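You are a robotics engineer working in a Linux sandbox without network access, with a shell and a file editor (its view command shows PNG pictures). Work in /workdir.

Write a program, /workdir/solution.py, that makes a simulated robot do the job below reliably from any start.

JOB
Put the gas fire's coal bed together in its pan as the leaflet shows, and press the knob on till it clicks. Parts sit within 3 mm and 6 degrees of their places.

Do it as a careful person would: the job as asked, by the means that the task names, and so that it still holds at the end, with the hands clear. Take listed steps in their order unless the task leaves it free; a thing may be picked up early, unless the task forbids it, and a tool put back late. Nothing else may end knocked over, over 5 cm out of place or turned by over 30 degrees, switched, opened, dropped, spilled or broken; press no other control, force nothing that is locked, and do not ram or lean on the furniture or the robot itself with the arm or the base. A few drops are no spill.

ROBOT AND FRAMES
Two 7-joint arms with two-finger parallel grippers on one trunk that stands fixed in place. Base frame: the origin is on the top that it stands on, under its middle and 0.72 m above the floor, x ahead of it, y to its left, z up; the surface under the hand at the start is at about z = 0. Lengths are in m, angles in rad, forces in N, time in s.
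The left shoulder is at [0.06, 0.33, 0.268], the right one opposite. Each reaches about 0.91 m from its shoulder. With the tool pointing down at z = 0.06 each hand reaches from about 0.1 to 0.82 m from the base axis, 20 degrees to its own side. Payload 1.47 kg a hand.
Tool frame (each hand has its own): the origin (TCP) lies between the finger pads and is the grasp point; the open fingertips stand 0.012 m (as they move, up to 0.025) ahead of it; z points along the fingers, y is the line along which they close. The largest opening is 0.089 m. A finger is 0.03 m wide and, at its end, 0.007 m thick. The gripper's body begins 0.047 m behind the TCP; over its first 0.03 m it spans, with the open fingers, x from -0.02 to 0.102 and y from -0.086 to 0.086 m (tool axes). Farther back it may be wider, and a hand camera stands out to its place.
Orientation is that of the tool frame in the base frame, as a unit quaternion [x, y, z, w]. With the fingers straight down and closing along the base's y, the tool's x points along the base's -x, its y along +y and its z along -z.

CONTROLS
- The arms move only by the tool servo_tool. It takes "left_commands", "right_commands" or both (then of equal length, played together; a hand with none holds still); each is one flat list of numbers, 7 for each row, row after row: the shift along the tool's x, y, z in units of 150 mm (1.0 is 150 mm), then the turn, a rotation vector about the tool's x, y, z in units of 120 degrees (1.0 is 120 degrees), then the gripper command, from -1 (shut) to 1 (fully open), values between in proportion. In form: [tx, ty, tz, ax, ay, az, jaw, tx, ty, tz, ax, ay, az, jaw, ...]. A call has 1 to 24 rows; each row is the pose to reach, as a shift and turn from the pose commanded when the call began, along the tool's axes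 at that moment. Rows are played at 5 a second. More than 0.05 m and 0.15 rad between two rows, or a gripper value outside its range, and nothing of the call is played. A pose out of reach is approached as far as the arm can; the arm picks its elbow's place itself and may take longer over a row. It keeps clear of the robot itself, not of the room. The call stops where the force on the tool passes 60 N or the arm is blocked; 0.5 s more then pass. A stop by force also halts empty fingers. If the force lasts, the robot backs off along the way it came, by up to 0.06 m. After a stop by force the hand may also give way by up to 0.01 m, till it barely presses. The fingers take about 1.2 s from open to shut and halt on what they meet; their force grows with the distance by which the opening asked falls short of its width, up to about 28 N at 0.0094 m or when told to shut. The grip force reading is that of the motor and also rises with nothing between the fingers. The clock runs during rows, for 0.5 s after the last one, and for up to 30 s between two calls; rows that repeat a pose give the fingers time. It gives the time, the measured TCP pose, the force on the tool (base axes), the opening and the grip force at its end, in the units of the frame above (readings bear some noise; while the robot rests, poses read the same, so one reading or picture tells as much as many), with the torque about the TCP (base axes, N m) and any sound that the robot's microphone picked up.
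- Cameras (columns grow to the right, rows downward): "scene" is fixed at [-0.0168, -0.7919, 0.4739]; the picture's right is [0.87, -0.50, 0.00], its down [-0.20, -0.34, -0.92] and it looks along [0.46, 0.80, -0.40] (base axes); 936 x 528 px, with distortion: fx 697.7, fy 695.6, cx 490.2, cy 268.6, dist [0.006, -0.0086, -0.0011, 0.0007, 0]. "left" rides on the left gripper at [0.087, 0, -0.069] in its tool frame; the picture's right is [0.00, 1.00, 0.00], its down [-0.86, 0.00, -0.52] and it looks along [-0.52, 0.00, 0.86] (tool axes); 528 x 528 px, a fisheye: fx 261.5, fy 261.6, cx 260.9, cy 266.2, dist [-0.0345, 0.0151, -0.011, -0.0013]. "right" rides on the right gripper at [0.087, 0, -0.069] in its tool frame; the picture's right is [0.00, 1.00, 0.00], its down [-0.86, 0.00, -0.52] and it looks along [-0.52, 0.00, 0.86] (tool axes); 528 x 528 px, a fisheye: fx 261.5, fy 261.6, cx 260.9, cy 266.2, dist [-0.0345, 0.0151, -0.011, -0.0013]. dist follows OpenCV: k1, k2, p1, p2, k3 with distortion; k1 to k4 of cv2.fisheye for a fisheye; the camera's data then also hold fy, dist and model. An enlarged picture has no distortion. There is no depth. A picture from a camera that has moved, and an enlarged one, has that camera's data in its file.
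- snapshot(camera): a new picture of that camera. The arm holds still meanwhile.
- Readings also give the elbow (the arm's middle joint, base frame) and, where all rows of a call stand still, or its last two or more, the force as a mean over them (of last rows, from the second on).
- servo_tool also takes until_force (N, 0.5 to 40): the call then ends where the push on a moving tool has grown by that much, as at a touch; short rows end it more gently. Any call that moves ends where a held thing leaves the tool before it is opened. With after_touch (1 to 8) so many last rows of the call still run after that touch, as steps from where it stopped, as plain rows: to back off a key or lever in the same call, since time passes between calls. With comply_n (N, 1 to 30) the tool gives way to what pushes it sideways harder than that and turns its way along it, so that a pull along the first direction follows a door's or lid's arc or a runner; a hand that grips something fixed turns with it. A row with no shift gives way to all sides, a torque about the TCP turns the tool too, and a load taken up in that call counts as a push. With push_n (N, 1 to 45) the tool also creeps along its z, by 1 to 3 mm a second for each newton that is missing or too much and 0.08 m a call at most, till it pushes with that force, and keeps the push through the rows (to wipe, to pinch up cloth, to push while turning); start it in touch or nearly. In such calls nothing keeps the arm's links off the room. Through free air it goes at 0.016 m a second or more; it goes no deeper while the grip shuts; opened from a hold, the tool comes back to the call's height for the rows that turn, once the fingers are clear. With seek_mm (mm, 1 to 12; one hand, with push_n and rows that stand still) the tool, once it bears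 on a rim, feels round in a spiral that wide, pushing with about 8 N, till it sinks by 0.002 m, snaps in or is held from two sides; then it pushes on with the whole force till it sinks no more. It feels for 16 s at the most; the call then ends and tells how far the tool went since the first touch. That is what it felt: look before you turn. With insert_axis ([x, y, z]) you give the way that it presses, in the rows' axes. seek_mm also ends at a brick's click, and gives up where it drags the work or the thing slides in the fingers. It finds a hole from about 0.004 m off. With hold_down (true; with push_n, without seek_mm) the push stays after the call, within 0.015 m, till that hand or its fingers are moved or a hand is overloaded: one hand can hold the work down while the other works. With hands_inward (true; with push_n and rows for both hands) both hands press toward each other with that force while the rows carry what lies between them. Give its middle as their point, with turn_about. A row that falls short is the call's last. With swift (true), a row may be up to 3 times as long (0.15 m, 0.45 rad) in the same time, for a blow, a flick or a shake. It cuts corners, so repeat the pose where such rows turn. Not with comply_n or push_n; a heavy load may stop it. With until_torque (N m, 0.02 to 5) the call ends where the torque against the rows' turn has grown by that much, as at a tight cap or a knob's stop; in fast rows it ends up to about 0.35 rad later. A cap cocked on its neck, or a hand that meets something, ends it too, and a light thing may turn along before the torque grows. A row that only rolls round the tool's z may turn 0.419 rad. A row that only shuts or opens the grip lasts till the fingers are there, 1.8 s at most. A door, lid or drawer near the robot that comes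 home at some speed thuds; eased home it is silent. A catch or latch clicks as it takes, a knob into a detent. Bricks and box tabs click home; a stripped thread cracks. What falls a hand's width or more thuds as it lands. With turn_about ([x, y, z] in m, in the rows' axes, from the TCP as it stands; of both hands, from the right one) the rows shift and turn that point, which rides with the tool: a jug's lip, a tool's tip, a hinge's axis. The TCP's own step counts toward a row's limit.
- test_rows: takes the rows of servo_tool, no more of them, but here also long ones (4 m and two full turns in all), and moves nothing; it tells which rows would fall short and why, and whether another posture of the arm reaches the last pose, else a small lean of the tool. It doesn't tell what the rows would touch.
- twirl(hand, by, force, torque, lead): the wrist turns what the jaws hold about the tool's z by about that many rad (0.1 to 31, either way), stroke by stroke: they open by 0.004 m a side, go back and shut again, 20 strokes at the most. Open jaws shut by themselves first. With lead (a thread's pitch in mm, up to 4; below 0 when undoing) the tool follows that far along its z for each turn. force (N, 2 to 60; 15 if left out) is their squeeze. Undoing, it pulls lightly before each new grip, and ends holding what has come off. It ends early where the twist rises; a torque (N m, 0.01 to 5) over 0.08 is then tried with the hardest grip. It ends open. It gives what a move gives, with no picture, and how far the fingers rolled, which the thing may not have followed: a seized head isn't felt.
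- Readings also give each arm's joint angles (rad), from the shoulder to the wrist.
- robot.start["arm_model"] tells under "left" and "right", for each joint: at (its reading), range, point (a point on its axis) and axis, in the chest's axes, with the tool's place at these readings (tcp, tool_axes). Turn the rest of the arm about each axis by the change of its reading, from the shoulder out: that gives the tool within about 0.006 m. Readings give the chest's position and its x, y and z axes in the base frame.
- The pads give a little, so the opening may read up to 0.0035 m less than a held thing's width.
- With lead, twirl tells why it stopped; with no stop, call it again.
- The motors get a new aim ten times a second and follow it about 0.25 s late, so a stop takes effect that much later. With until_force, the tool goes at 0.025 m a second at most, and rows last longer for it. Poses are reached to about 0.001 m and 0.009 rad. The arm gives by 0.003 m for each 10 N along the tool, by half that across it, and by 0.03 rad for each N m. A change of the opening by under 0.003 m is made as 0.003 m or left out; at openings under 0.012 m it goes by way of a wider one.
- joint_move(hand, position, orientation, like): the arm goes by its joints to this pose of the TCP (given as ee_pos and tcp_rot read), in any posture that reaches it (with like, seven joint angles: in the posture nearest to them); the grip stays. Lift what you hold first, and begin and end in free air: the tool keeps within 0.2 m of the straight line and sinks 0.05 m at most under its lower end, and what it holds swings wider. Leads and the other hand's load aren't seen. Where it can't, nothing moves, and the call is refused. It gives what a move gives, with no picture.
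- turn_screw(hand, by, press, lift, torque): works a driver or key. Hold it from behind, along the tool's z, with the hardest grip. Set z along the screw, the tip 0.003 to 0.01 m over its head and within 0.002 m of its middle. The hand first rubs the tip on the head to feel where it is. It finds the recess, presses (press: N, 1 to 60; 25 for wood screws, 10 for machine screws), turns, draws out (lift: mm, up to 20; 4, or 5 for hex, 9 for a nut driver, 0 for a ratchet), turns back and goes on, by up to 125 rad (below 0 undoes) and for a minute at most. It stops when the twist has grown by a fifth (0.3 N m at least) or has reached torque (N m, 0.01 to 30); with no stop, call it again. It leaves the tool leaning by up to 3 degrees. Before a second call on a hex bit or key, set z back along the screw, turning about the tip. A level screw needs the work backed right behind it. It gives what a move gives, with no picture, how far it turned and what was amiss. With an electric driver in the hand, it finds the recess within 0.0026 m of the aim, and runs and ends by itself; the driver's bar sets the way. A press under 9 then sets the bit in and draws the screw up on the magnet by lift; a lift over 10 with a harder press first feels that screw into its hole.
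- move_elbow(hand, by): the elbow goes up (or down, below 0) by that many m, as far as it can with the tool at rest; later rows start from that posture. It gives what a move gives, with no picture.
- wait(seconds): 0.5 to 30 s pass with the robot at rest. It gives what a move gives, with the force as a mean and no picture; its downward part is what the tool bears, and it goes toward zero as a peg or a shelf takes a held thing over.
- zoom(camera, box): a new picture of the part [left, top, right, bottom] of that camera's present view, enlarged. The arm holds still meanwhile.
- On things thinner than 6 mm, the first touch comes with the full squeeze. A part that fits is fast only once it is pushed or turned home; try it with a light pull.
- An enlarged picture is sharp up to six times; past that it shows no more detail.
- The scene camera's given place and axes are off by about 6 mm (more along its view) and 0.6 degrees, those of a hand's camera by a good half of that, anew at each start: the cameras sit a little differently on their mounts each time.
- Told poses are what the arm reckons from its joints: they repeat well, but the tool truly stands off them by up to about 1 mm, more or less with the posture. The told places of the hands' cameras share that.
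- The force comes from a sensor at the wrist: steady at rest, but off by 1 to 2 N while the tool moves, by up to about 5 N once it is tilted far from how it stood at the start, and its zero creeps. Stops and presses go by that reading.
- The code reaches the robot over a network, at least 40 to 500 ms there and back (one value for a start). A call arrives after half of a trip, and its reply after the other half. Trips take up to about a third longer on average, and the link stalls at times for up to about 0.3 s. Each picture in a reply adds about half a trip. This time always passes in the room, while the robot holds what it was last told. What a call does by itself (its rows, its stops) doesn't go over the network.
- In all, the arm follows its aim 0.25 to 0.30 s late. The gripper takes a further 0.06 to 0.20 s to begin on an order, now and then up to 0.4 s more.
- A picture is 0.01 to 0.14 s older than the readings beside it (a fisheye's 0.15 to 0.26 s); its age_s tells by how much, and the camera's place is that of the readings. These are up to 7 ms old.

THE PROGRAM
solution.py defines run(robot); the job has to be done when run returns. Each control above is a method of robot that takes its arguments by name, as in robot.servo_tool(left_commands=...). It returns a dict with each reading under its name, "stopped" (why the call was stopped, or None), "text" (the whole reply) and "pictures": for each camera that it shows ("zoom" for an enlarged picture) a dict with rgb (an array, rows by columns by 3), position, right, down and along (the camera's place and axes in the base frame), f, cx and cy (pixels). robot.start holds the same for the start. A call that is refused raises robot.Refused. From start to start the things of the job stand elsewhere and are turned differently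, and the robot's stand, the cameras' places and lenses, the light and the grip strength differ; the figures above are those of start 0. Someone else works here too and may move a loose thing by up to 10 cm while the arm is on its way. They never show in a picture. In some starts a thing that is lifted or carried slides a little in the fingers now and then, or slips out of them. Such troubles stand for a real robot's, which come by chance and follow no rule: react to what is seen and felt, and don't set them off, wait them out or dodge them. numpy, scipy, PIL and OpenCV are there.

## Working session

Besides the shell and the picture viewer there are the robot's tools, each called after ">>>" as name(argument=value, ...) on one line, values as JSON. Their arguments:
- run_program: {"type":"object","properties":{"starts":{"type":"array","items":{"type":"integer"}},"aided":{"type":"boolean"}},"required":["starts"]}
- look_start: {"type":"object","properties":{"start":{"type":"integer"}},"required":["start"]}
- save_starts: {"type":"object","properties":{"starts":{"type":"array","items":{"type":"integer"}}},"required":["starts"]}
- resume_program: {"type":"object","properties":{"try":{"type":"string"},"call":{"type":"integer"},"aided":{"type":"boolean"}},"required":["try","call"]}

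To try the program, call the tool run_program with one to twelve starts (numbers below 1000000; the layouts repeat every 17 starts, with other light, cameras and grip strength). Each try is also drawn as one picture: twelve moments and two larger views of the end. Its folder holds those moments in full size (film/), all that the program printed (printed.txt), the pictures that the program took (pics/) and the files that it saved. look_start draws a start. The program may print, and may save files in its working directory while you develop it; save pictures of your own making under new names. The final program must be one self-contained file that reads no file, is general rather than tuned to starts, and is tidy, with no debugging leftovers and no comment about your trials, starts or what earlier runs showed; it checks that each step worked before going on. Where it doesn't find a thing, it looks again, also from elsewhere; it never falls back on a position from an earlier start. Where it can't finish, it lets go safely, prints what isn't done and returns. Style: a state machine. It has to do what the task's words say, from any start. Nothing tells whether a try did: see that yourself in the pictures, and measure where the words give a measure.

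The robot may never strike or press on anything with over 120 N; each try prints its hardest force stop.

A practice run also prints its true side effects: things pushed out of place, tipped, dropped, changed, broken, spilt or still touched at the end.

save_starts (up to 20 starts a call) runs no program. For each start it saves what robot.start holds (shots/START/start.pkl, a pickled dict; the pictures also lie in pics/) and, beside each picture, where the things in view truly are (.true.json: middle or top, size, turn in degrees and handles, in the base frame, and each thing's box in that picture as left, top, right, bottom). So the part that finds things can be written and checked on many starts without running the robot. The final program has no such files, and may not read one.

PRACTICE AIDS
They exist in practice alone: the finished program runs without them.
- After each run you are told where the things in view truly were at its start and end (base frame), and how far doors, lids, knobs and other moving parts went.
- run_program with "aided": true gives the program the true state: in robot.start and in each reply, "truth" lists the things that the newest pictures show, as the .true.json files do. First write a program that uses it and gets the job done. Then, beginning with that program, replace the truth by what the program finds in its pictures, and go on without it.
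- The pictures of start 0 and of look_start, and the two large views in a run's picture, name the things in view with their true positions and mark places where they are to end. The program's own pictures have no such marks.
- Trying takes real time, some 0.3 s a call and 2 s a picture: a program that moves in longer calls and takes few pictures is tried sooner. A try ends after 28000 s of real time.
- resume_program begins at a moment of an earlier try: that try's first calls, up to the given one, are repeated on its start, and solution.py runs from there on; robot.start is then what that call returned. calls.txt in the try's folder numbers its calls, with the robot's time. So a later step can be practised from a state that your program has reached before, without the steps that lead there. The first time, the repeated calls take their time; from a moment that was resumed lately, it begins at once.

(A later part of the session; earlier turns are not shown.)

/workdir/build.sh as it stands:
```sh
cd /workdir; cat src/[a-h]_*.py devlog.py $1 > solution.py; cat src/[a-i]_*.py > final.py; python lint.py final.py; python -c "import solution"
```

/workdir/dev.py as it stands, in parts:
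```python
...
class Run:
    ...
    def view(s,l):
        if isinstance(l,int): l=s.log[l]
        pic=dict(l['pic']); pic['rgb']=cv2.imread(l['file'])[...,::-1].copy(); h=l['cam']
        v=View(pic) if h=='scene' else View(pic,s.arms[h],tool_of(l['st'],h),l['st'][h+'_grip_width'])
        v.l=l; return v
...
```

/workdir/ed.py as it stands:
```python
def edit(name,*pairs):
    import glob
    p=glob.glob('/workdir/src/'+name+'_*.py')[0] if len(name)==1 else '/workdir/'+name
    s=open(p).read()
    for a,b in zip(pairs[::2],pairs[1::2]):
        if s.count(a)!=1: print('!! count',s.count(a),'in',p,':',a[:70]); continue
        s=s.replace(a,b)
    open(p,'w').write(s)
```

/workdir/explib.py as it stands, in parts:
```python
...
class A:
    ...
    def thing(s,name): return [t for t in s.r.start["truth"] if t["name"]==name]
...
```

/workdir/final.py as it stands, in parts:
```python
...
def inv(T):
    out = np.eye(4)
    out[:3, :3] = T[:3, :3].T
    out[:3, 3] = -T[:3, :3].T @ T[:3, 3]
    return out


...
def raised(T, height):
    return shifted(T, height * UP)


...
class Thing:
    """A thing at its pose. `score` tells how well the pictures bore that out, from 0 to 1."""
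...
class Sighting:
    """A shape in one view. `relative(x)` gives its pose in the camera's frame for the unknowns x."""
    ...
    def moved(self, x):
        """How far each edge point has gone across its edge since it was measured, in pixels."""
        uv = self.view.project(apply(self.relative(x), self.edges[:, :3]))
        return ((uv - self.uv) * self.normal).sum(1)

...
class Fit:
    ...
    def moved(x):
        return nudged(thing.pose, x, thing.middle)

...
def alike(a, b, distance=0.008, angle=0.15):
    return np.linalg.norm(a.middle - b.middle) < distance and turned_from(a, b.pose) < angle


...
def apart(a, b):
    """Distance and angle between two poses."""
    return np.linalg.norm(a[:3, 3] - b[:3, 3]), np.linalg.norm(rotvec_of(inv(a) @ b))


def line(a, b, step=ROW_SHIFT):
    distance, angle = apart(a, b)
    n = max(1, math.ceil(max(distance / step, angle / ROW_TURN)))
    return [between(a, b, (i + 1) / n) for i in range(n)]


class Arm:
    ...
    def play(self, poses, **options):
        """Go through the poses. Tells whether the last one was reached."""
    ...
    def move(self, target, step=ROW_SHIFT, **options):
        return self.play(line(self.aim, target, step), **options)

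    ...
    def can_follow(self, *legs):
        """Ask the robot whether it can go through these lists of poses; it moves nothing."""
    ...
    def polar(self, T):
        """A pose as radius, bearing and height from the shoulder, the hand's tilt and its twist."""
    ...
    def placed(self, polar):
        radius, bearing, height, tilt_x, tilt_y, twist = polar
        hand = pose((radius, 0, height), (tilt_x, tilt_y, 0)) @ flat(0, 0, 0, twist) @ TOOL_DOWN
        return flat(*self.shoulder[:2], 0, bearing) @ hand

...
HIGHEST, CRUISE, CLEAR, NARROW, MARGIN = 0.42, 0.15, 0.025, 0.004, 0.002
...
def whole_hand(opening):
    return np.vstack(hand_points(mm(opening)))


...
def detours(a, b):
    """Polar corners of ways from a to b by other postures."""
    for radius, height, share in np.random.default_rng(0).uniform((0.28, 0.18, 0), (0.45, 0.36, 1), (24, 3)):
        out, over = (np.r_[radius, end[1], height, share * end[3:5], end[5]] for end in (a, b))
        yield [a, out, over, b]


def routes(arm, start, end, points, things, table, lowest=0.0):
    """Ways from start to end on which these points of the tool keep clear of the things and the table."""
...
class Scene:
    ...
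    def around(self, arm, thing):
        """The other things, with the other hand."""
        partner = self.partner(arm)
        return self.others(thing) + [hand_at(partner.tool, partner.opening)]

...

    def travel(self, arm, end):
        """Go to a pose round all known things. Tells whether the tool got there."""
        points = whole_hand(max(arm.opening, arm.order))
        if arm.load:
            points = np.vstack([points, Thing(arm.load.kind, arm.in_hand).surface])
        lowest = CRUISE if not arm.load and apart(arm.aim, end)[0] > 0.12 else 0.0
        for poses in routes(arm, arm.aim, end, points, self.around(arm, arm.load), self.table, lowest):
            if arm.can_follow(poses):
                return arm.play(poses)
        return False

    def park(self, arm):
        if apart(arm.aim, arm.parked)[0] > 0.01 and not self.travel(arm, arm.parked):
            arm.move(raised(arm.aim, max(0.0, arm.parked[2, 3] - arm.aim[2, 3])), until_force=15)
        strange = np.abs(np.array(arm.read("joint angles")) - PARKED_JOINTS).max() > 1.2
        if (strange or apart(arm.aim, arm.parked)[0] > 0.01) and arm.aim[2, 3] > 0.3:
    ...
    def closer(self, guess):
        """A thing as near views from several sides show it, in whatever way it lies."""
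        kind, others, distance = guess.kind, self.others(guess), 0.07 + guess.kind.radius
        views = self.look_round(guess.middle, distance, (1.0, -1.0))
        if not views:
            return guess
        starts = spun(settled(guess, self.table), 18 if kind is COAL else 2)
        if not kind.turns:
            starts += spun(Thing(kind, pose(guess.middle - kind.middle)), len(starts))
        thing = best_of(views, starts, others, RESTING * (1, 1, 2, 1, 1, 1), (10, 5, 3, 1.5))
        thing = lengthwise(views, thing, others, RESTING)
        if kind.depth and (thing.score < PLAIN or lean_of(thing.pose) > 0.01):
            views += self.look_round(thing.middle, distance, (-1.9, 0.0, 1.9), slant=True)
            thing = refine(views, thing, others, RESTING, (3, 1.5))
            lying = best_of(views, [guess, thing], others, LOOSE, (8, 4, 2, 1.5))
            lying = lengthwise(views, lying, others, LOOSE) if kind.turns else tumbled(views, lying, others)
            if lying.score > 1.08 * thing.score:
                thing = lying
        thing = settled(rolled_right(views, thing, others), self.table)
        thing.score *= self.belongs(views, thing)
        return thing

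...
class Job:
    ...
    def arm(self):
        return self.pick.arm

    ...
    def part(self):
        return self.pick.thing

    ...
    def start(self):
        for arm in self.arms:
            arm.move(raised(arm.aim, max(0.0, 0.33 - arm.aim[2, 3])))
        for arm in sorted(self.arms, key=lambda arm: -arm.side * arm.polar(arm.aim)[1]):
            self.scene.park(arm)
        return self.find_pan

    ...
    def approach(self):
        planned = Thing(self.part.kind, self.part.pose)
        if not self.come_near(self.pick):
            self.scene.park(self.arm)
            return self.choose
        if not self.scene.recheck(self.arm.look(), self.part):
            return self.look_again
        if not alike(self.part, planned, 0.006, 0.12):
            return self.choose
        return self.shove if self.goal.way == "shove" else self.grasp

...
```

```bash
cd /workdir && python - <<'E'
import pickle,numpy as np
np.set_printoptions(precision=2,suppress=True,linewidth=200)
L=pickle.load(open('runs/030_start163/log.pkl','rb'))
for e in L:
    if e['n']>270 and e['n']<345: print(e['n'],e['tag'],e['cam'],np.array(e['st']['left_joint angles']),np.array(e['st']['left_ee_pos']),np.array(e['st']['left_elbow']))
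s=pickle.load(open('shots/0/start.pkl','rb')) if __import__('os').path.exists('shots/0/start.pkl') else None
print(s['arm_model']['left']['range'])
E
sed -n 305,326p runs/030_start163/calls.txt | cut -c1-250; awk '/CHOSE moulded coal/{exit} {print}' runs/030_start163/dev.txt | tail -12 | cut -c1-220
```

```text
277 check side cheek right [-1.   -0.61 -0.    2.26  0.    1.49  0.  ] [0.22 0.58 0.34] [-0.01  0.23  0.54]
286 approach brass fret left [ 0.39  0.7   0.84  1.54 -0.61  1.35 -0.29] [ 0.38 -0.13  0.14] [0.25 0.21 0.47]
290 grasp brass fret left [ 0.35  0.76  0.8   1.66 -0.69  1.2  -0.23] [ 0.38 -0.11  0.06] [0.26 0.21 0.46]
294 lift brass fret left [ 0.34  0.71  0.83  1.64 -0.65  1.25 -0.26] [ 0.38 -0.11  0.1 ] [0.25 0.22 0.47]
298 align brass fret left [-0.2  -0.51  0.71  2.77  0.2   0.86 -1.31] [0.33 0.23 0.11] [-0.04  0.28  0.54]
301 align brass fret left [-0.22 -0.48  0.75  2.79  0.17  0.82 -1.27] [0.32 0.23 0.1 ] [-0.03  0.27  0.55]
310 check brass fret left [-0.29 -0.93  0.33  2.82  0.28  1.23 -1.23] [0.29 0.31 0.19] [-0.13  0.26  0.48]
315 approach moulded coal left [ 0.26  0.9   0.62  1.23 -0.51  1.17 -0.39] [ 0.59 -0.07  0.1 ] [0.3  0.23 0.42]
320 grasp moulded coal left [-0.03  1.5   1.48  1.21 -1.47  1.51 -3.05] [ 0.59 -0.07  0.02] [0.35 0.29 0.28]
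324 lift moulded coal left [-0.03  1.48  1.52  1.2  -1.47  1.56 -3.05] [ 0.59 -0.07  0.05] [0.35 0.29 0.29]
338 carry moulded coal left [-0.03  1.48  1.52  1.2  -1.47  1.56 -3.05] [ 0.59 -0.07  0.05] [0.35 0.29 0.29]
[[-3.05433, 3.05433], [-2.02458, 2.05949], [-3.05433, 3.05433], [-0.05236, 3.15905], [-3.05433, 3.05433], [-1.65806, 3.10669], [-3.05433, 3.05433]]
305 510.1 s servo_tool
306 511.6 s servo_tool
307 511.8 s test_rows
308 514.6 s servo_tool
309 515.7 s wait
310 515.8 s snapshot
311 520.1 s test_rows
312 520.3 s test_rows
313 524.9 s servo_tool
314 526.0 s wait
315 526.1 s snapshot
316 531.8 s servo_tool
317 533.1 s servo_tool
318 536.7 s servo_tool
319 537.8 s wait
320 537.9 s snapshot
321 540.0 s servo_tool
322 541.6 s servo_tool
323 542.7 s wait
324 542.7 s snapshot
325 543.5 s test_rows
326 543.8 s test_rows
carry brass fret call 294 t 495 cpu 106
    GOAL seat 0.7 yaw 180 tilt 0
align brass fret call 296 t 499 cpu 106
    held 0.82 slid [1.4 0.3 0.9] [-0.1  0.2 -0. ] err [-0.   0.5 -2.7] tilt 1/1 dyaw -0
    pan True 0.81 err [ 0.1  1.7 -0.9] tilt 0/0 dyaw -0
    held 0.81 slid [ 1.2  0.2 -0.5] [-0.1 -0.9  0. ] err [ 0.   0.9 -1. ] tilt 1/0 dyaw -0
    pan True 0.77 err [ 0.1  1.8 -1. ] tilt 0/0 dyaw -0
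insert brass fret call 302 t 505 cpu 107
    -> release miss 0
check brass fret call 306 t 512 cpu 107
    pan True 0.76 err [ 0.2  1.1 -1.8] tilt 0/0 dyaw -0
    sits True brass fret 0.86 [ 0.1 -1.4 -0.7] 0.1 deg err [ 0.3  0.6 -1.5] tilt 0/0 dyaw -0
```

```bash
cd /workdir && cat src/d_find.py
```

```text
# ---------------------------------------------------------------- finding things

GRAIN = 0.002
EDGE_SAMPLES = 110
BLANK = 0.3
PLAIN, SURE, GOOD, FAIR, FAINT = 0.8, 0.68, 0.52, 0.42, 0.25

# How far a thing may be from where it is thought to be: shifts and turns along and about x, y and z.
RESTING = np.array([8, 8, 1.5, 0.1, 0.1, 150]) * MM
LOOSE = np.array([8, 8, 8, 120, 120, 150]) * MM
IN_HAND = np.array([3, 1, 9, 15, 110, 15]) * MM
IN_SEAT = np.array([1.5, 1.5, 1.0, 4, 4, 20]) * MM
PAN_DRIFT = np.array([2, 2, 1.5, 2, 2, 8]) * MM


def likeness(colours, paints):
    """How well colours match one of these paints, from 0 to 1."""
    off = np.min([(((colours - mean) / spread) ** 2).sum(axis=-1) for mean, spread in paints], axis=0)
    return 1 / (1 + (off / 6) ** 2)


def screens_for(view, thing, others):
    """What may hide parts of a thing in a view: the hand, and other things near the line of sight."""
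    eye, back = view.camera[:3, 3], inv(view.camera)
    screens = [(hand_screen(mm(view.opening)), back @ view.tool)]
    sight = unit(thing.middle - eye)
    for other in others:
        if np.linalg.norm(np.cross(other.middle - eye, sight)) < other.kind.radius + thing.kind.radius:
            screens.append((other.kind.shape, back @ other.pose))
    return screens


def paint_match(view, thing, screens):
    """How well the picture has the thing's colour where it should be, and the share of it that is in view."""
    points = apply(inv(view.camera) @ thing.pose, thing.kind.inner)
    uv = view.project(points)
    seen = view.shows(uv) & (points[:, 2] > 0.01)
    for shape, relative in screens:
        seen &= ~shape.hides(inv(relative)[:3, 3], apply(inv(relative), points))
    if not seen.any():
        return 0.0, 0.0
    return float(likeness(view.sample(uv[None, seen])[0], thing.kind.paints).mean()), float(seen.mean())


def refine(views, thing, others, spread=RESTING, reaches=(8, 4, 2, 1.5), by_paint=1.0):
    """The thing moved to where its edges match the views best. Its colour counts `by_paint` in its score."""
    def moved(x):
        return nudged(thing.pose, x, thing.middle)

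    sightings = [Sighting(view, thing.kind.shape, lambda x, back=inv(view.camera): back @ moved(x),
                          screens_for(view, thing, others)) for view in views]
    fit = Fit(sightings, spread, reaches)
    found = Thing(thing.kind, moved(fit.x))
    paint, share = np.array([paint_match(s.view, found, s.screens) for s in sightings]).T
    painted = min(1.0, 1.4 * (paint @ share) / (share.sum() + 1e-9)) * min(1.0, 3 * share.sum())
    found.score = fit.score * (1 - by_paint * (1 - painted))
    return found


def best_of(views, guesses, others, spread=RESTING, reaches=(5, 3, 1.5), by_paint=0.6):
    fits = (refine(views, guess, others, spread, reaches, by_paint) for guess in guesses)
    return max(fits, key=lambda thing: thing.score)


def borne_out(views, thing, others, weigh):
    """How much more of some of a thing's edges the views bear out than they would on a blank face."""
    total = 0.0
    for view in views:
        sighting = Sighting(view, thing.kind.shape, lambda x, v=view: inv(v.camera) @ thing.pose,
                            screens_for(view, thing, others))
        sighting.measure(None, 2 * MM)
        if len(sighting.edges):
            total += (sighting.match(None, 1.2 * MM)[1] - BLANK) @ weigh(sighting.edges)
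    return total


def holes_seen(views, support, others):
    return borne_out(views, support, others, lambda edges: edges[:, 12])


def lengthwise(views, thing, others, spread):
    """A part's long edges match just as well where it is not. Gives it at the place along them that matches best."""
    def ends_seen(part):
        return borne_out(views, part, others, lambda edges: edges[:, 13] * (np.abs(edges[:, 3:6] @ along) < 0.9))

    if not thing.kind.turns:
        return thing
    along = np.eye(3)[thing.kind.half_size.argmax()]
    rivals = [refine(views, Thing(thing.kind, thing.pose @ pose(step * along)), others, spread, (7, 3, 1.5), 0.6)
              for step in np.arange(-0.1, 0.105, 0.01)]
    better = [rival for rival in rivals if rival.score > 1.1 * thing.score and ends_seen(rival) > ends_seen(thing)]
    return max(better, key=lambda rival: rival.score, default=thing)


def rolled_right(views, thing, others):
    """The support is square across, so only its holes tell which of its faces is which."""
    if thing.kind is not SUPPORT:
        return thing
    rolls = [Thing(SUPPORT, thing.pose @ nudged(pose(), np.r_[0, 0, 0, turn, 0, 0], SUPPORT.middle), thing.score)
             for turn in np.radians(range(0, 360, 90))]
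    return max(rolls, key=lambda roll: holes_seen(views, roll, others) + roll.pose[2, 2])


def spun(thing, count=18):
    """A thing in several turns about the upright through its middle."""
    turns = np.outer(np.arange(count) * 2 * math.pi / count, (0, 0, 0, 0, 0, 1))
    return [Thing(thing.kind, nudged(thing.pose, turn, thing.middle)) for turn in turns]


def tumbled(views, thing, others):
    """The likeliest of all the ways in which a round part may have rolled over."""
    for turns in Rotation.random(2000, np.random.default_rng(0)).as_rotvec().reshape(5, -1, 3):
        starts = [Thing(thing.kind, nudged(thing.pose, np.r_[0, 0, 0, turn], thing.middle)) for turn in turns]
        rough = [refine(views, start, others, LOOSE * (1, 1, 1, 2, 2, 2), (3,)) for start in starts]
        rough.sort(key=lambda found: -found.score)
        thing = best_of(views, [thing] + rough[:24], others, LOOSE, (4, 3, 3, 2, 1.5))
        if thing.score > SURE:
            break
    return thing


def settled(thing, table):
    """The thing put level into its holder or onto the table, or just onto the table, where it nearly lies so."""
    kind, axes = thing.kind, np.vstack([thing.pose[:3, :3].T, -thing.pose[:3, :3].T])
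    upward, choices = axes[axes[:, 2].argmax()], [(thing.pose, table)]
    if upward[2] > math.cos(0.075):
        level = nudged(thing.pose, np.r_[0, 0, 0, np.cross(upward, UP)], thing.middle)
        floors = (HOLDER_FLOOR, 0.0) if kind in HOLDERS and lean_of(level) < 0.01 else (0.0,)
        choices = [(level, table + floor) for floor in floors] + choices
    for where, floor in choices:
        if abs(kind.lowest(where) - floor) < 0.005:
            return Thing(kind, kind.resting(where, floor), thing.score)
    return thing


def sighted_in_hand(view, kind, gripped, slide):
    """How far a held part has slid and tipped between the pads since it was gripped, and the score for that."""
    back = inv(view.camera) @ view.tool
    screens = [(hand_screen(mm(view.opening)), back)]
    by_wedge = kind is CHEEK and view.opening > 0.03
    spread = IN_HAND * ((3, 5, 1, 15, 1, 15) if by_wedge else 1 if kind.turns else (0.7, 1, 1, 3, 1, 8))
    sighting = Sighting(view, kind.shape, lambda x: back @ nudged(gripped, x, np.zeros(3)), screens)
    down = unit(-view.tool[2, :3] * (1, 0, 1))
    fits = [Fit([sighting], spread, (5, 3, 1.5, 1.5), slide)]
    if by_wedge:
        fits += [Fit([sighting], spread, (8, 5, 3, 1.5), (0, 0.018 * roll, 0, roll, 0, twist))
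                 for roll, twist in itertools.product(np.linspace(-0.3, 0.3, 5), repeat=2)]
    for pitches in ((0.0, -0.06, 0.06), np.arange(-0.6, 0.61, 0.08)):
        fits += [Fit([sighting], spread, (5, 3, 1.5, 1.5), np.r_[fall * down + pitch * pivot * UP, 0, pitch, 0])
                 for fall in (0, 0.005, 0.01, 0.016, 0.024) for pitch in pitches
                 for pivot in ((0.0, 0.06) if 0 < abs(pitch) < 0.1 and kind.radius > 0.1 else (0.0,))]
        fit = max(fits, key=lambda f: f.score - 0.02 * np.linalg.norm(f.x / spread) + 15 * min(0.0, f.x[:3] @ down))
        if fit.score > 0.72:
            break
    part = Thing(kind, view.tool @ nudged(gripped, fit.x, np.zeros(3)))
    return fit.x, fit.score * min(1.0, 0.4 + 1.6 * paint_match(view, part, screens)[0])


def mount_by_fingers(views):
    """Where a camera sits on its hand, from the open fingers in its views."""
    sightings = [Sighting(view, open_fingers(), lambda x, v=view: inv(v.told @ pose(x)) @ v.tool) for view in views]
    fits = [Fit(sightings, (0.003, 0.003, 0.007), (5, 3, 1.5, 1), (0, 0, d * MM)) for d in (-14, -7, 0, 7, 14)]
    return pose(max(fits, key=lambda fit: fit.score).x)


def calibrate(views, pan, others):
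    """How a camera is turned on its hand and where the pan is, from views of the pan and of the open fingers."""
    def back(x, view):
        return inv(view.camera @ pose(x[6:9], x[9:12]))

    sightings = []
    for view in views:
        sightings += [Sighting(view, PAN.shape, lambda x, v=view: back(x, v) @ nudged(pan.pose, x, pan.middle),
                               screens_for(view, pan, others)),
                      Sighting(view, open_fingers(), lambda x, v=view: back(x, v) @ v.tool)]
    spread = np.array([5, 5, 5, 0.3, 0.3, 20, 1, 1, 1, 5, 5, 5]) * MM
    fit = max((Fit(sightings, spread, (first, 4, 3, 2, 1.5, 1.5)) for first in (12, 6)), key=lambda fit: fit.score)
    return pose(fit.x[6:9], fit.x[9:12]), Thing(PAN, nudged(pan.pose, fit.x, pan.middle), fit.score)


class Overhead:
    """A view redrawn on a level plane, with the direction of the edge at each place."""

    def __init__(self, view, height):
        self.view, self.eye = view, view.camera[:3, 3]
        self.height = min(height, self.eye[2] - 0.1)
        self.half = int(min(2.8 * (self.eye[2] - self.height), 0.56) / GRAIN)
        steps = np.arange(-self.half, self.half + 1) * GRAIN
        x, y = np.meshgrid(self.eye[0] + steps, self.eye[1] + steps)
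        ground = np.stack([x, y, np.full_like(x, self.height)], axis=-1)
        uv = view.project(apply(inv(view.camera), ground))
        self.colour = view.sample(uv)
        coarse = apply(inv(view.tool), ground[::3, ::3])
        hidden = hand_screen(mm(view.opening)).hides(apply(inv(view.tool), self.eye), coarse.reshape(-1, 3), 2 * MM)
        hidden = cv2.resize(hidden.reshape(coarse.shape[:2]).astype(np.uint8), x.shape) > 0
        self.seen = (view.shows(uv, 6) & ~hidden).astype(np.float32)
        gx, gy = (cv2.Sobel(self.colour, cv2.CV_32F, *d, scale=1 / 8) for d in ((1, 0), (0, 1)))
        xx, yy, xy = (gx * gx).sum(2), (gy * gy).sum(2), (gx * gy).sum(2)
        double_angle = cv2.merge([xx - yy, 2 * xy]) * (self.seen / (xx + yy + 0.035 ** 2))[..., None]
        double_angle = 1.6 * cv2.GaussianBlur(double_angle, (0, 0), 1.6)
        double_angle /= np.maximum(np.linalg.norm(double_angle, axis=2, keepdims=True), 1.0)
        self.edges = np.dstack([double_angle, self.seen])

    def sample(self, image, x, y, z):
        """The image's values for points given from the eye."""
        scale = float(self.height - self.eye[2]) / GRAIN / z
        return cv2.remap(image, x * scale + self.half, y * scale + self.half, cv2.INTER_NEAREST)

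    def match(self, kind, paint, places, T):
        """How well a thing at pose T, shifted to each of the places, matches the edges and its colour."""
        e = kind.shape.edges
        pick = np.searchsorted(np.cumsum(e[:, 13]), (np.arange(EDGE_SAMPLES) + 0.5) / EDGE_SAMPLES * e[:, 13].sum())
        point, along, face_a, face_b = (e[pick, i:i + 3] @ T[:3, :3].T for i in (0, 3, 6, 9))
        point, outline_only = point + T[:3, 3] - self.eye, e[pick, 12] > 0
        point, along, face_a, face_b, places = (a.astype(np.float32) for a in (point, along, face_a, face_b, places))
        a, b = (places @ face[:, :2].T + (point * face).sum(1) < 0 for face in (face_a, face_b))
        visible = (a != b) | (a & b & ~outline_only)
        x, y, z = places[:, :1] + point[:, 0], places[:, 1:] + point[:, 1], point[:, 2]
        u, v = along[:, 0] * z - x * along[:, 2], along[:, 1] * z - y * along[:, 2]
        found = self.sample(self.edges, x, y, z)
        agree = (found[..., 0] * (v * v - u * u) - 2 * found[..., 1] * u * v) / (u * u + v * v + 1e-9)
        weight = visible * np.where(a != b, np.float32(1.0), np.float32(0.5))
        edges = (agree * weight).sum(1) / np.maximum((found[..., 2] * weight).sum(1), 0.7 * weight.sum(1) + 1e-6)
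        inner = (apply(T, kind.inner) - self.eye).astype(np.float32)
        colour = self.sample(paint, places[:, :1] + inner[:, 0], places[:, 1:] + inner[:, 1], inner[:, 2])
        return edges * np.minimum(1.0, 0.25 + colour.mean(axis=1))

    def candidates(self, kind, rest, allowed, count):
        """The likeliest poses of a thing that lies like `rest`, at places for which `allowed` holds."""
        paint = (likeness(self.colour, kind.paints) * self.seen).astype(np.float32)
        rest = shifted(rest, -apply(rest, kind.middle) * (1, 1, 0))
        middle = apply(rest, kind.middle)
        pitch = 0.004 + 0.02 * kind.radius
        steps = np.arange(-self.half * GRAIN, self.half * GRAIN, pitch)
        x, y = np.meshgrid(self.eye[0] + steps, self.eye[1] + steps)
        near = cv2.GaussianBlur(paint, (0, 0), 0.15 * kind.radius / GRAIN)
        near = self.sample(near, *(np.float32(a) for a in (x - self.eye[0], y - self.eye[1], middle[2] - self.eye[2])))
        likely = (near > 0.2) & (np.hypot(x - self.eye[0], y - self.eye[1]) < 0.3 + 0.5 * kind.radius)
        places = np.c_[x[likely], y[likely]]
        places = places[allowed(np.c_[places, np.full(len(places), middle[2])])]
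        if not len(places):
            return []
        span = math.pi if kind.turns == 2 and abs(rest[2, 0]) < 0.1 and lean_of(rest) < 0.1 else 2 * math.pi
        turns = math.ceil(span * kind.radius / pitch / 1.5)
        poses = [flat(0, 0, 0, span * i / turns) @ rest for i in range(turns)]
        scores = np.array([self.match(kind, paint, places, T) for T in poses])
        found = []
        while len(found) < count and scores.max() > 0.2:
            turn, place = np.unravel_index(scores.argmax(), scores.shape)
            found.append(Thing(kind, shifted(poses[turn], (*places[place], 0)), float(scores.max())))
            similar = np.abs(wrap((np.arange(turns) - turn) * span / turns, span)) < (0.5 if kind.turns else 4)
            scores[np.ix_(similar, np.linalg.norm(places - places[place], axis=1) < 0.025)] = 0
        return found


def in_sight(view, thing):
    """Whether a view shows a thing from near enough to judge it."""
    seen = apply(inv(view.camera), thing.middle)
    return 0.02 < seen[2] and np.linalg.norm(seen) < 0.5 + thing.kind.radius and view.shows(view.project(seen), 10)


def collide(a, b):
    """Whether two things cannot both be where they are said to be."""
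    if {a.kind, b.kind} in SOCKETS:
        return False
    return min(a.gap(apply(b.pose, b.kind.inner)), b.gap(apply(a.pose, a.kind.inner))) < -0.003


def turned_from(thing, where):
    """The angle by which a thing is turned from a pose, leaving out turns that make no difference."""
    step = inv(where) @ thing.pose
    if not thing.kind.turns:
        return lean_of(step)
    return math.hypot(lean_of(step), wrap(yaw_of(step), 2 * math.pi / thing.kind.turns))


def alike(a, b, distance=0.008, angle=0.15):
    return np.linalg.norm(a.middle - b.middle) < distance and turned_from(a, b.pose) < angle


def in_place(thing, seat):
    """Whether a part is down in its seat, and within the job's 3 mm and 6 degrees with a little to spare."""
    step = thing.middle - apply(seat, thing.kind.middle)
    turned_little = turned_from(thing, seat) < math.radians(4 if thing.kind.turns else 5.5)
    return np.linalg.norm(step[:2]) < 2.8 * MM and abs(step[2]) < 0.45 * thing.kind.depth and turned_little


def colours_around(views, thing, table):
    """The colours that the views show on the table round a thing."""
    points = ring(mm(thing.kind.radius) + 25, 0, n=36) + (*thing.middle[:2], table)
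    colours = []
    for view in views:
        uv = view.project(apply(inv(view.camera), points))
        back = inv(view.tool)
        seen = view.shows(uv) & ~hand_screen(mm(view.opening)).hides(apply(back, view.camera[:3, 3]), apply(back, points))
        colours.append(view.sample(uv[None])[0][seen])
    return np.vstack(colours)
```

```bash
cd /workdir && cat src/b_kit.py
```

```text
# ---------------------------------------------------------------- the hand (tool frame)

FULL_OPENING, FINGER_HALF = 0.0889, 0.015
TOOL_DOWN = np.diag([1.0, -1.0, -1.0, 1.0])


def fingertip(opening):
    """How far the fingertips stand ahead of the TCP; the fingers swing on links."""
    return math.sqrt(0.055 ** 2 - (0.035465 - (FULL_OPENING - opening) / 2) ** 2) - 0.030039


def tool_pose(point, heading, lean=0.0):
    """The tool pointing down with its camera toward `heading`; a positive lean brings the camera lower."""
    return flat(*point, heading) @ pose(rotvec=(0, lean, 0)) @ TOOL_DOWN


FINGER_BACK = ((7, 0), (7, 9), (8, 18), (13, 24), (15, 36), (21, 44), (29, 51), (37, 58), (42, 70))


@functools.lru_cache(maxsize=None)
def hand_points(opening_mm):
    """Points on the fingers, and points on the rest of the hand."""
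    half, tip = opening_mm / 2, fingertip(opening_mm * MM) / MM
    outline = FINGER_BACK + ((0, 0), (0, 12), (0, 24))
    fingers = [[x, side * (half + out), tip - back]
               for side in (-1, 1) for x in (-15, -5, 5, 15) for out, back in outline]
    body = [[x, y, -47] for x in np.linspace(-30, 30, 6) for y in np.linspace(-55, 55, 10)]
    body += [[x, y, z] for z in (-70, -100, -130) for x in (-38, 0, 38) for y in (-58, -29, 0, 29, 58)]
    camera = [[x, y, z] for x, z in ((50, -80), (62, -72), (74, -64), (86, -58), (98, -52), (106, -64), (112, -78))
              for y in (-14, 0, 14)]
    wrist = np.vstack([ring(52, z, n=12) for z in (-160, -200, -240, -280)])
    return np.array(fingers) * MM, np.vstack([np.array(body + camera) * MM, wrist])


@functools.lru_cache(maxsize=None)
def hand_screen(opening_mm):
    """What the hand hides from its own camera."""
    half, tip = opening_mm / 2, fingertip(opening_mm * MM) / MM
    shape = Shape().solid(box((-36, 36), (-58, 58), (-150, -51)), 0.0)
    for side in (-1, 1):
        for outline in (((0, 0), (8, 0), (15, 24), (15, 38), (0, 38)), ((0, 36), (17, 36), (44, 62), (-8, 80))):
            points = [[x, side * max(half + out, min(back / 5, 7)), tip - back]
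                      for x in (-16, 16) for out, back in outline]
            shape.solid(np.array(points) * MM, 0.0)
    return shape


@functools.lru_cache(maxsize=None)
def hand_shape(opening_mm):
    """The whole hand with its camera and wrist, as something for the other hand to keep clear of."""
    shape = Shape().solid(box((36, 112), (-15, 15), (-95, -54)), 0.0)
    shape.solid(np.vstack([ring(54, z, n=12) for z in (-150, -300)]), 0.0)
    for corners, _ in hand_screen(opening_mm).solids:
        shape.solid(corners, 0.0)
    return shape


def open_fingers():
    """The outline of the fully opened fingers' ends."""
    shape = Shape(1.0)
    for side in (-1, 1):
        shape.solid(box((-15, 15), (46.4 * side, 51.4 * side), (-30, 12)), crease=3)
        shape.solid(box((-14, 14), (44.4 * side, 46.4 * side), (-30, 11)), crease=3)
    shape.edges = shape.edges[shape.edges[:, 2] > -4 * MM]
    return shape


# ---------------------------------------------------------------- the kit (sizes in mm)

def block(half_x, half_y, height, bevel=0.3):
    return box((bevel - half_x, half_x - bevel), (bevel - half_y, half_y - bevel), (0, height - bevel))


def pan_shape():
    shape = Shape(4).solid(block(145, 85, 34))
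    shape.solid(box((-205, -145), (-75, 60), (0, 5)), 0.3)
    shape.solid(box((-194, -162), (-65, -25), (5, 34)), 0.7)
    shape.solid(np.vstack([ring(11, z, -178, -45, 16) for z in (34, 44)]), 0.3)
    shape.solid(np.vstack([ring(4, z, -178, -45, 8) for z in (44, 57)]), 0.0)
    shape.solid(box((-183, -173), (-25, 40), (5, 24)), 0.0)
    pockets = [((-102, 102), (15.5, 69.5)), ((-102, 102), (-38.5, 3.5)), ((113, 131), (-38, 70)),
               ((-131, -113), (-38, 70)), ((80, 100), (-73.5, -59.5)), ((-100, -80), (-73.5, -59.5))]
    for x, y in pockets:
        shape.mark(rectangle(x, y, 34), 0.7, pocket=True)
    return shape


def leaflet_shape():
    board = [[x, y + d, z] for x in (-210, 210) for y, z in ((-96, 2), (54, 265)) for d in (0, 3)]
    shape = Shape(10).solid(np.array(board) * MM)
    shape.solid(box((-210, 210), (-92, 96), (0, 3)), 0.0)
    prop = [[x, y, z] for x in (-190, 190) for y, z in ((-88, 3), (50, 3), (20, 190))]
    return shape.solid(np.array(prop) * MM, 0.0)


HOLES = (-0.064, 0.0, 0.064)


def support_shape():
    shape = Shape().solid(block(100, 25, 50, 0.4))
    for x in HOLES:
        shape.mark(ring(15.4, 50, x / MM), 0.8, pocket=True)
    return shape


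def cheek_shape():
    outline = ((-51.7, 0), (51.7, 0), (51.7, 99.7), (20, 99.7), (-51.7, 48))
    shape = Shape().solid(np.array([[x, y, z] for x in (-6.8, 6.8) for y, z in outline]) * MM, crease=0.5)
    shape.edges[np.abs(shape.edges[:, 3]) > 0.9, 13] *= 3
    return shape


def fret_shape():
    shape = Shape(shiny=True)
    for z in ((16.2, 23.8), (50.2, 59.8)):
        shape.solid(box((-124.8, 124.8), (-4.8, 4.8), z))
    for side in (-1, 1):
        shape.solid(box((82 * side, 98 * side), (-4.8, 4.8), (0, 16)), 0.5)
        finial = [ring(r, z, 117 * side, n=12) for r, z in ((3, 60), (5, 65), (1, 73))]
        shape.solid(np.vstack(finial), 3.0, crease=3)
    return shape


def coal_shape():
    lump = [[14.8, 4.8, 8.0], [-12.3, 10.0, 8.0], [13.5, -9.2, 8.0], [-2.1, -15.9, 8.0], [8.0, 14.3, 8.0],
            [-13.4, -10.6, 8.0], [18.2, 13.1, 13.5], [23.0, -0.6, 14.7], [-5.1, 21.7, 15.3], [11.6, -19.3, 15.3],
            [-19.8, 10.9, 15.5], [-22.7, -1.5, 15.6], [-8.8, -20.8, 18.1], [-21.8, 6.7, 27.0], [21.5, -7.1, 27.5],
            [-2.6, 21.8, 28.2], [0.6, 22.2, 28.5], [-2.4, -22.4, 29.4], [-5.1, -22.1, 29.5], [-19.4, -12.0, 29.6],
            [19.7, 10.8, 30.0], [-13.7, -1.4, 36.3], [14.2, -0.9, 39.0], [8.3, 10.3, 39.0], [-6.4, 11.6, 40.7],
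            [-2.8, -13.1, 41.6]]
    shape = Shape(1.5).solid(np.array(lump) * MM, crease=3)
    shape.edges[shape.edges[:, 2] < 9.7 * MM, 13] *= 0.3
    return shape.solid(np.vstack([ring(11.4, 0, n=16), ring(12, 13, n=16)]), crease=3)


def knob_shape():
    body = np.vstack([ring(16.7, 0), ring(17.1, 3), ring(17.1, 19), ring(15.4, 22)])
    return Shape(1.5).solid(body, 0.6, crease=3).mark(ring(11.2, 22.3), 1.5)


Grip = collections.namedtuple("Grip", "tool width cost")
ALL_ROUND = range(0, 360, 15)


def grips(width, points, headings, leans, lie=np.eye(4), cost=0.0):
    """Grips from above on a part that lies like `lie`, as poses of the tool in the part's frame.

    The points (mm, the best first) are for the fingertips' middle; headings and leans are in degrees."""
    found = []
    for point, heading, lean in itertools.product(np.array(points), np.radians(headings), np.radians(leans)):
        tips = apply(lie, point * MM) + FINGER_HALF * abs(math.sin(lean)) * UP
        tool = inv(lie) @ backed(tool_pose(tips, heading, lean), fingertip(width * MM))
        found.append(Grip(tool, width * MM, cost + 6 * abs(lean) + np.linalg.norm(point - points[0]) / 8))
    return found


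class Kind:
    """A sort of thing. `turns` tells in how many turns about its upright it is the same (0: in any).

    Parts also have the `depth` of their seat, their grips, and `falls`: other ways than upright that they may lie."""

    def __init__(self, name, shape, turns=0, paints=(), depth=0, grips=(), falls=()):
        self.name, self.shape, self.turns, self.paints = name, shape, turns, paints
        self.depth, self.grips = depth * MM, grips
        self.lies = [self.resting(lie, 0.0) for lie in (np.eye(4), *falls)]
        low, high = shape.corners.min(axis=0), shape.corners.max(axis=0)
        self.middle, self.half_size = (low + high) / 2, (high - low) / 2
        self.radius = np.linalg.norm(shape.corners - self.middle, axis=1).max()
        self.bulk = Shape().solid(shape.corners, 0.0)
        points = np.random.default_rng(0).uniform(low, high, (3000, 3))
        self.inner = points[shape.depth_of(points) > 3 * MM][:32]

    def lowest(self, where):
        return apply(where, self.shape.corners)[:, 2].min()

    def resting(self, where, height):
        return raised(where, height - self.lowest(where))

    def grips_at(self, where):
        return self.grips


class RoundKind(Kind):
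    """A part that can be taken from any side: across its `waist`, with the fingertips a little past it."""

    def __init__(self, name, shape, paints, depth, width, waist, past, falls=()):
        super().__init__(name, shape, 0, paints, depth, (), falls)
        self.width, self.waist, self.past = width * MM, waist * MM, past * MM

    def grips_at(self, where):
        upright = lean_of(where) < 0.2
        first = yaw_of(where) if upright else math.atan2(where[1, 2], where[0, 2])
        floor = self.lowest(where) + (self.waist - self.past if upright else 0.003)
        leans = (0, -20, 15, 25, 35, -45, 50) if upright else (0, -15, 15, -30, 30, -45, -60)
        found = []
        for heading, lean in itertools.product(first + np.radians(ALL_ROUND), np.radians(leans)):
            tips = backed(tool_pose(apply(where, self.waist * UP), heading, lean), -self.past)
            tips = raised(tips, max(0.0, floor + FINGER_HALF * abs(math.sin(lean)) - tips[2, 3]))
            tool = inv(where) @ backed(tips, fingertip(self.width))
            if self.waist > self.width / 2 or abs(tool[2, 1]) < 0.15:
                found.append(Grip(tool, self.width, 6 * abs(lean) + 10 * abs(tool[2, 1])))
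        return found


def bar_grips(width, height, tips, offsets):
    upright = grips(width, [(x, 0, z) for z in tips for x in offsets], (0, 180), (0, -15, 20))
    on_side = [grips(height, [(x, side * (width / 2 - 10), height / 2) for x in (-45, 45)], (0, 180), (0, -25),
                     turned(x=-90 * side)) for side in (-1, 1)]
    return upright + on_side[0] + on_side[1]


def cheek_grips():
    """By its faces from any edge; lying flat, across the wedge that its slope makes with another edge."""
    found = grips(14, [(0, 14, 62), (0, 30, 68)], (90, 270), (0, -15, 15, 25, -35))
    for point, turn in (((0, 20, 45), 90), ((0, 8, 30), 180), ((0, -22, 25), 270), ((0, -2, 52), -36)):
        found += grips(14, [point], (90, 270), (0, -25, 25), turned(x=turn), 6.0)
    for side in (-1, 1):
        lie = turned(y=90 * side)
        found += grips(69, [(4 * side, -30.8, 28.3)], (90 - 17.9 * side, 270 - 17.9 * side), (0,), lie)
        found += grips(56, [(4 * side, -49.8, 22.1)], (90 - 17.9 * side, 270 - 17.9 * side), (0,), lie, 5.0)
    return found


def fret_grips():
    """By its top rail, so that the camera sees both ends; lying flat, across its rails."""
    found = []
    for side in (-1, 1):
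        found += grips(10, [(16 * side, 0, 40)], (90 - 90 * side,), (12,))
        found += grips(10, [(16 * side, 0, 41)], (90 - 90 * side,), (0, -15, 22), cost=6.0)
        found += grips(44, [(x, 2.5 * side, 38) for x in (-38, 38)], (0, 180), (0, -15), turned(x=-90 * side))
    return found


# Log brightness, red against blue and green against both, beside the gripper's grey; then their spreads.
PAPER = ((-0.05, 0.03, 0.00), (0.25, 0.10, 0.05))
STEEL = ((-0.40, -0.01, 0.00), (0.25, 0.10, 0.04))
SLATE = ((-0.72, 0.03, 0.00), (0.30, 0.11, 0.04))
BLACK = ((-1.25, 0.02, 0.00), (0.25, 0.11, 0.05))
CREAM = ((-0.15, 0.22, 0.05), (0.30, 0.11, 0.05))
CARD = ((-0.35, 0.27, 0.06), (0.35, 0.11, 0.05))
BRICK = ((-0.85, 0.55, -0.08), (0.40, 0.21, 0.12))
BRASS = ((-0.35, 0.88, 0.26), (0.50, 0.33, 0.13))

PAN = Kind("burner pan", pan_shape(), 1, [STEEL])
LEAFLET = Kind("leaflet", leaflet_shape(), 1, [PAPER])
RACK = Kind("cheek rack", Shape().solid(block(55, 65, 22)), 2, [CARD, BRICK])
STAND = Kind("fret stand", Shape().solid(block(110, 25, 22)), 2, [CARD, BRASS])
PLAQUE = Kind("burner plaque", Shape(pitted=True).solid(block(100, 19, 26)), 2, [CREAM], 10,
              bar_grips(38, 26, (14,), (0, -25, 25, -50, 50)), [turned(y=12), turned(x=30), turned(x=90)])
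SUPPORT = Kind("coal support", support_shape(), 2, [SLATE], 10,
               bar_grips(50, 50, (27, 34), (0, -20, 20)), [turned(y=12), turned(x=30), turned(x=90)])
CHEEK = Kind("side cheek", cheek_shape(), 1, [BRICK], 16, cheek_grips(),
             [turned(y=side * angle) for side in (-1, 1) for angle in (90, 65, 35, 115)] + [turned(x=-90)]
             + [turned(x=angle) @ turned(y=side * 90) for side in (-1, 1) for angle in (-25, 25)])
FRET = Kind("brass fret", fret_shape(), 2, [BRASS], 16, fret_grips(),
            [turned(x=angle) for angle in (90, 65, 35, 115)] + [turned(x=90, y=angle) for angle in (-10, 10)]
            + [turned(y=8)])
COAL = RoundKind("moulded coal", coal_shape(), [BLACK], 8, 46, 24, 12)
KNOB = RoundKind("valve knob", knob_shape(), [BLACK, SLATE, BRASS], 14, 34, 11, 6, [turned(x=90), turned(x=180)])

# The holders that parts come in, with their places there; and all pairs of things of which one sits in the other.
HOLDER_FLOOR = 0.008
HOLDERS = {CHEEK: (RACK, [flat(x, 0, HOLDER_FLOOR, yaw) for x in (-0.03, 0.03) for yaw in (0, math.pi)]),
           FRET: (STAND, [flat(0, 0, HOLDER_FLOOR, 0)])}
SOCKETS = [{RACK, CHEEK}, {STAND, FRET}, {SUPPORT, COAL}]
SOCKETS += [{PAN, kind} for kind in (PLAQUE, SUPPORT, CHEEK, FRET, KNOB)]

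# The leaflet's steps in their order: the part, and where its foot sits in the pan's frame.
STEPS = [(kind, pose(np.array(foot) * MM)) for kind, foot in (
    (PLAQUE, (0, -17.5, 24)), (SUPPORT, (0, 42.5, 24)), (CHEEK, (-122, 16, 18)), (CHEEK, (122, 16, 18)),
    (FRET, (0, -66.5, 18)), (COAL, (0, 42.5, 66)), (COAL, (-64, 42.5, 66)), (COAL, (64, 42.5, 66)),
    (KNOB, (-178, -45, 44)))]


class Thing:
    """A thing at its pose. `score` tells how well the pictures bore that out, from 0 to 1."""

    def __init__(self, kind, where, score=0.0):
        self.kind, self.pose, self.score = kind, where, score

    @property
    def middle(self):
        return apply(self.pose, self.kind.middle)

    @property
    def inner(self):
        return apply(self.pose, self.kind.inner)

    @property
    def surface(self):
        return apply(self.pose, self.kind.shape.edges[::3, :3])

    def gap(self, points):
        """A lower bound of the distance from these points to the thing; below 0 inside it."""
        own = apply(inv(self.pose), points)
        far = (np.abs(own - self.kind.middle) - self.kind.half_size).max(axis=1)
        own = own[far < 0.04]
        if not len(own):
            return far.min()
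        return -(self.kind.bulk if self.kind is FRET else self.kind.shape).depth_of(own).max()
```

```bash
cd /workdir && cp -r src src_v3 && cat mkresume.py && python - <<'E'
from ed import edit
edit('h','''        if not alike(self.part, planned, 0.006, 0.12):
            return self.choose''','''        if not alike(self.part, planned, 0.006, 0.12) or apart(self.part.pose, planned.pose)[1] > 0.25:
            return self.choose''')
edit('f','''        out, over = (np.r_[radius, end[1], height, share * end[3:5], end[5]] for end in (a, b))''',
'''        out, over = (np.r_[radius, end[1], height, share * end[3:]] for end in (a, b))''')
edit('g','''    def travel(self, arm, end):
        """Go to a pose round all known things. Tells whether the tool got there."""
        points = whole_hand(max(arm.opening, arm.order))
        if arm.load:
            points = np.vstack([points, Thing(arm.load.kind, arm.in_hand).surface])
        lowest = CRUISE if not arm.load and apart(arm.aim, end)[0] > 0.12 else 0.0
        for poses in routes(arm, arm.aim, end, points, self.around(arm, arm.load), self.table, lowest):
            if arm.can_follow(poses):
                return arm.play(poses)
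        return False

    def park(self, arm):
        if apart(arm.aim, arm.parked)[0] > 0.01 and not self.travel(arm, arm.parked):
            arm.move(raised(arm.aim, max(0.0, arm.parked[2, 3] - arm.aim[2, 3])), until_force=15)
''','''    def ways(self, arm, end):
        """Ways to a pose round all known things."""
        points = whole_hand(max(arm.opening, arm.order))
        if arm.load:
            points = np.vstack([points, Thing(arm.load.kind, arm.in_hand).surface])
        lowest = CRUISE if not arm.load and apart(arm.aim, end)[0] > 0.12 else 0.0
        return routes(arm, arm.aim, end, points, self.around(arm, arm.load), self.table, lowest)

    def travel(self, arm, end):
        """Go to a pose by the first way that the arm can follow. Tells whether the tool got there."""
        return next((arm.play(poses) for poses in self.ways(arm, end) if arm.can_follow(poses)), False)

    def park(self, arm):
        if apart(arm.aim, arm.parked)[0] > 0.01 and not self.travel(arm, arm.parked):
            radius, bearing, *_, twist = arm.polar(arm.aim)
            aloft = arm.placed([np.clip(radius, 0.26, 0.42), bearing, arm.parked[2, 3], 0, 0, twist / 2])
            if not self.travel(arm, aloft):
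                arm.play(next(self.ways(arm, aloft), line(arm.aim, raised(arm.aim, 0.1))), until_force=15)
''')
edit('d','''    sightings = [Sighting(view, thing.kind.shape, lambda x, back=inv(view.camera): back @ moved(x),''','''    if not views:
        return Thing(thing.kind, thing.pose)
    sightings = [Sighting(view, thing.kind.shape, lambda x, back=inv(view.camera): back @ moved(x),''')
E
cat body1.py; sh build.sh
```

```text
# usage: mkresume.py RUN CALL body.py  -> solution.py that restores the logged scene, then runs body's go(job)
import pickle,glob,sys,numpy as np
d,n,body=sys.argv[1],int(sys.argv[2]),sys.argv[3]
s=pickle.load(open(sorted(glob.glob('/workdir/shots/*/start.pkl'))[0],'rb'))
log=pickle.load(open('runs/%s/log.pkl'%d,'rb')); l=[l for l in log if l['n']<=n][-1]
data=dict(start={k:s[k] for k in('arm_model','chest position','chest axes')},l={k:l[k] for k in('st','things','mounts','table','ground','on_table','tag')})
src=''.join(open(f).read() for f in sorted(glob.glob('src/[a-h]_*.py')))+open('devlog.py').read()
src+='''
_DATA=_pickle.loads(bytes.fromhex("%s")); _run=run
def _restore(job):
    l=_DATA["l"]; sc=job.scene; names={k.name:k for k in KINDS.values()}
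    for name,T,seated,moving in l["things"]:
        t=Thing(names[name],T); sc.things.append(t)
        if t.kind is PAN: sc.pan=t
        if seated or (moving and l["tag"].startswith("check")): sc.seated.append(t)
        if moving: job.pick=Pick(0,t,job.arms[0],None,0)
    for t in sc.seated: job.placed[min((i for i in range(9) if STEPS[i][0] is t.kind),key=lambda i:apart(sc.pan.pose@STEPS[i][1],t.pose)[0])]=t
    sc.table,sc.ground,sc.on_table=l["table"],l["ground"],l["on_table"]
    for a in job.arms: a.mount=l["mounts"][a.name]
    return go(job)
def run(robot):
    for k,v in {**_DATA["l"]["st"],**_DATA["start"]}.items(): robot.start.setdefault(k,v)
    Job.start=_restore; _run(robot)
'''%pickle.dumps(data).hex()+open(body).read()
open('solution.py','w').write(src)
def go(job):
    import re
    sc=job.scene; k=sc.of_kind(KNOB)[0]; P=Planner(sc,k,job.seat(8)); arm=job.arms[0]; sc.use(arm); out=[]
    def ask(*legs):
        t=job.robot.r.test_rows(**arm.rows([p for l in legs for p in l]))["text"]; m=re.search(r'\(row (\d+): ([^;]*); short by ([0-9.]+)',t)
        return "ok" if not m else m.group(1)+m.group(2)[-5:]+m.group(3)
    for tilt in (25,35,45,55):
      for az in range(-90,91,15):
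        for tw in range(-150,151,15):
            a=math.radians(az); pol=arm.polar(pose(k.middle)); pol[3:]=(-math.radians(tilt)*math.sin(a),math.radians(tilt)*math.cos(a),math.radians(tw))
            T=arm.placed(pol); T=backed(T,fingertip(0.034)-0.006)
            if abs(T[2,1])>0.15: continue
            T=raised(T,max(0,sc.table+0.004-apply(T,hand_points(42)[0])[:,2].min()))
            if clearance(apply(T,whole_hand(0.042)),P.others)<0: continue
            arm.order=0.042; q=pol.copy(); q[0],q[2]=0.3,0.2; s=arm.polar(arm.aim); pre=[arm.placed((s+q)/2),arm.placed(q),backed(T,0.07),backed(T,0.03),T]
            say(tilt,az,tw,"%.3f"%(clearance(apply(T,whole_hand(0.042)),sc.robot_parts)),"%.1f"%P.pick(arm,k.pose,Grip(inv(k.pose)@T,0.034,0),P.others).cost,ask(pre),ask(pre,[raised(T,0.029)]),ask(pre,[backed(T,0.04)]))
    return job.report
```

```bash
cd /workdir && sed -n 412,420p runs/030_start163/calls.txt; cat > body2.py <<'E'
def go(job):
    return job.locate
E
python mkresume.py 030_start163 417 body2.py
```

```text
412 570.2 s test_rows
413 571.3 s wait
414 571.6 s snapshot
415 573.9 s servo_tool
416 575.1 s servo_tool
417 576.5 s servo_tool
418 576.7 s test_rows
419 576.8 s test_rows
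420 577.0 s test_rows
```

>>> resume_program(try="030_start163", call=417, aided=true)

```text
start 163: the program ran to its end; ended at 936 s after 457 calls; force stops 0; side effects: none; picture: runs/031_start163/film.png
truly, at the start (base frame, m): burner pan middle [0.392, 0.278, 0.02], turned -91.0 degrees; burner plaque middle [0.413, 0.51, 0.004], turned -1.0 degrees; coal support middle [0.392, 0.611, 0.016], turned -13.0 degrees; moulded coal middle [0.54, 0.039, 0.012], turned -107.0 degrees; moulded coal middle [0.589, -0.067, 0.012], turned 11.0 degrees; moulded coal middle [0.497, -0.197, 0.012], turned 35.0 degrees; side cheek middle [0.246, -0.058, 0.049], turned -82.0 degrees; side cheek middle [0.254, -0.117, 0.049], turned -82.0 degrees; brass fret middle [0.386, -0.095, 0.035], turned -94.0 degrees; valve knob middle [0.173, 0.389, 0.002], turned 151.0 degrees; fret stand middle [0.386, -0.095, 0.002], turned -94.0 degrees; gas fire leaflet middle [0.623, 0.291, 0.123], turned -95.0 degrees; cheek rack middle [0.25, -0.088, 0.002], turned -82.0 degrees
truly, at the end (base frame, m): burner pan middle [0.392, 0.278, 0.02], turned -91.0 degrees; burner plaque middle [0.374, 0.249, 0.028], turned -92.0 degrees; coal support middle [0.433, 0.248, 0.04], turned -91.0 degrees; moulded coal middle [0.435, 0.311, 0.078], turned -90.0 degrees; moulded coal middle [0.434, 0.249, 0.078], turned -91.0 degrees; moulded coal middle [0.431, 0.184, 0.078], turned -92.0 degrees; side cheek middle [0.411, 0.37, 0.059], turned -91.0 degrees; side cheek middle [0.405, 0.127, 0.059], turned -91.0 degrees; brass fret middle [0.326, 0.25, 0.045], turned -91.0 degrees; valve knob middle [0.351, 0.428, 0.046], turned 158.0 degrees; cedar slat middle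 [0.282, -0.605, 0.067], turned -95.0 degrees; cedar slat middle [0.326, -0.609, 0.067], turned -95.0 degrees; cedar slat middle [0.371, -0.613, 0.067], turned -95.0 degrees; cedar slat middle [0.416, -0.617, 0.067], turned -95.0 degrees; cedar slat middle [0.461, -0.621, 0.067], turned -95.0 degrees; slat rack middle [0.371, -0.613, 0.005], turned -95.0 degrees
The coal bed is laid and the knob has clicked on.
```

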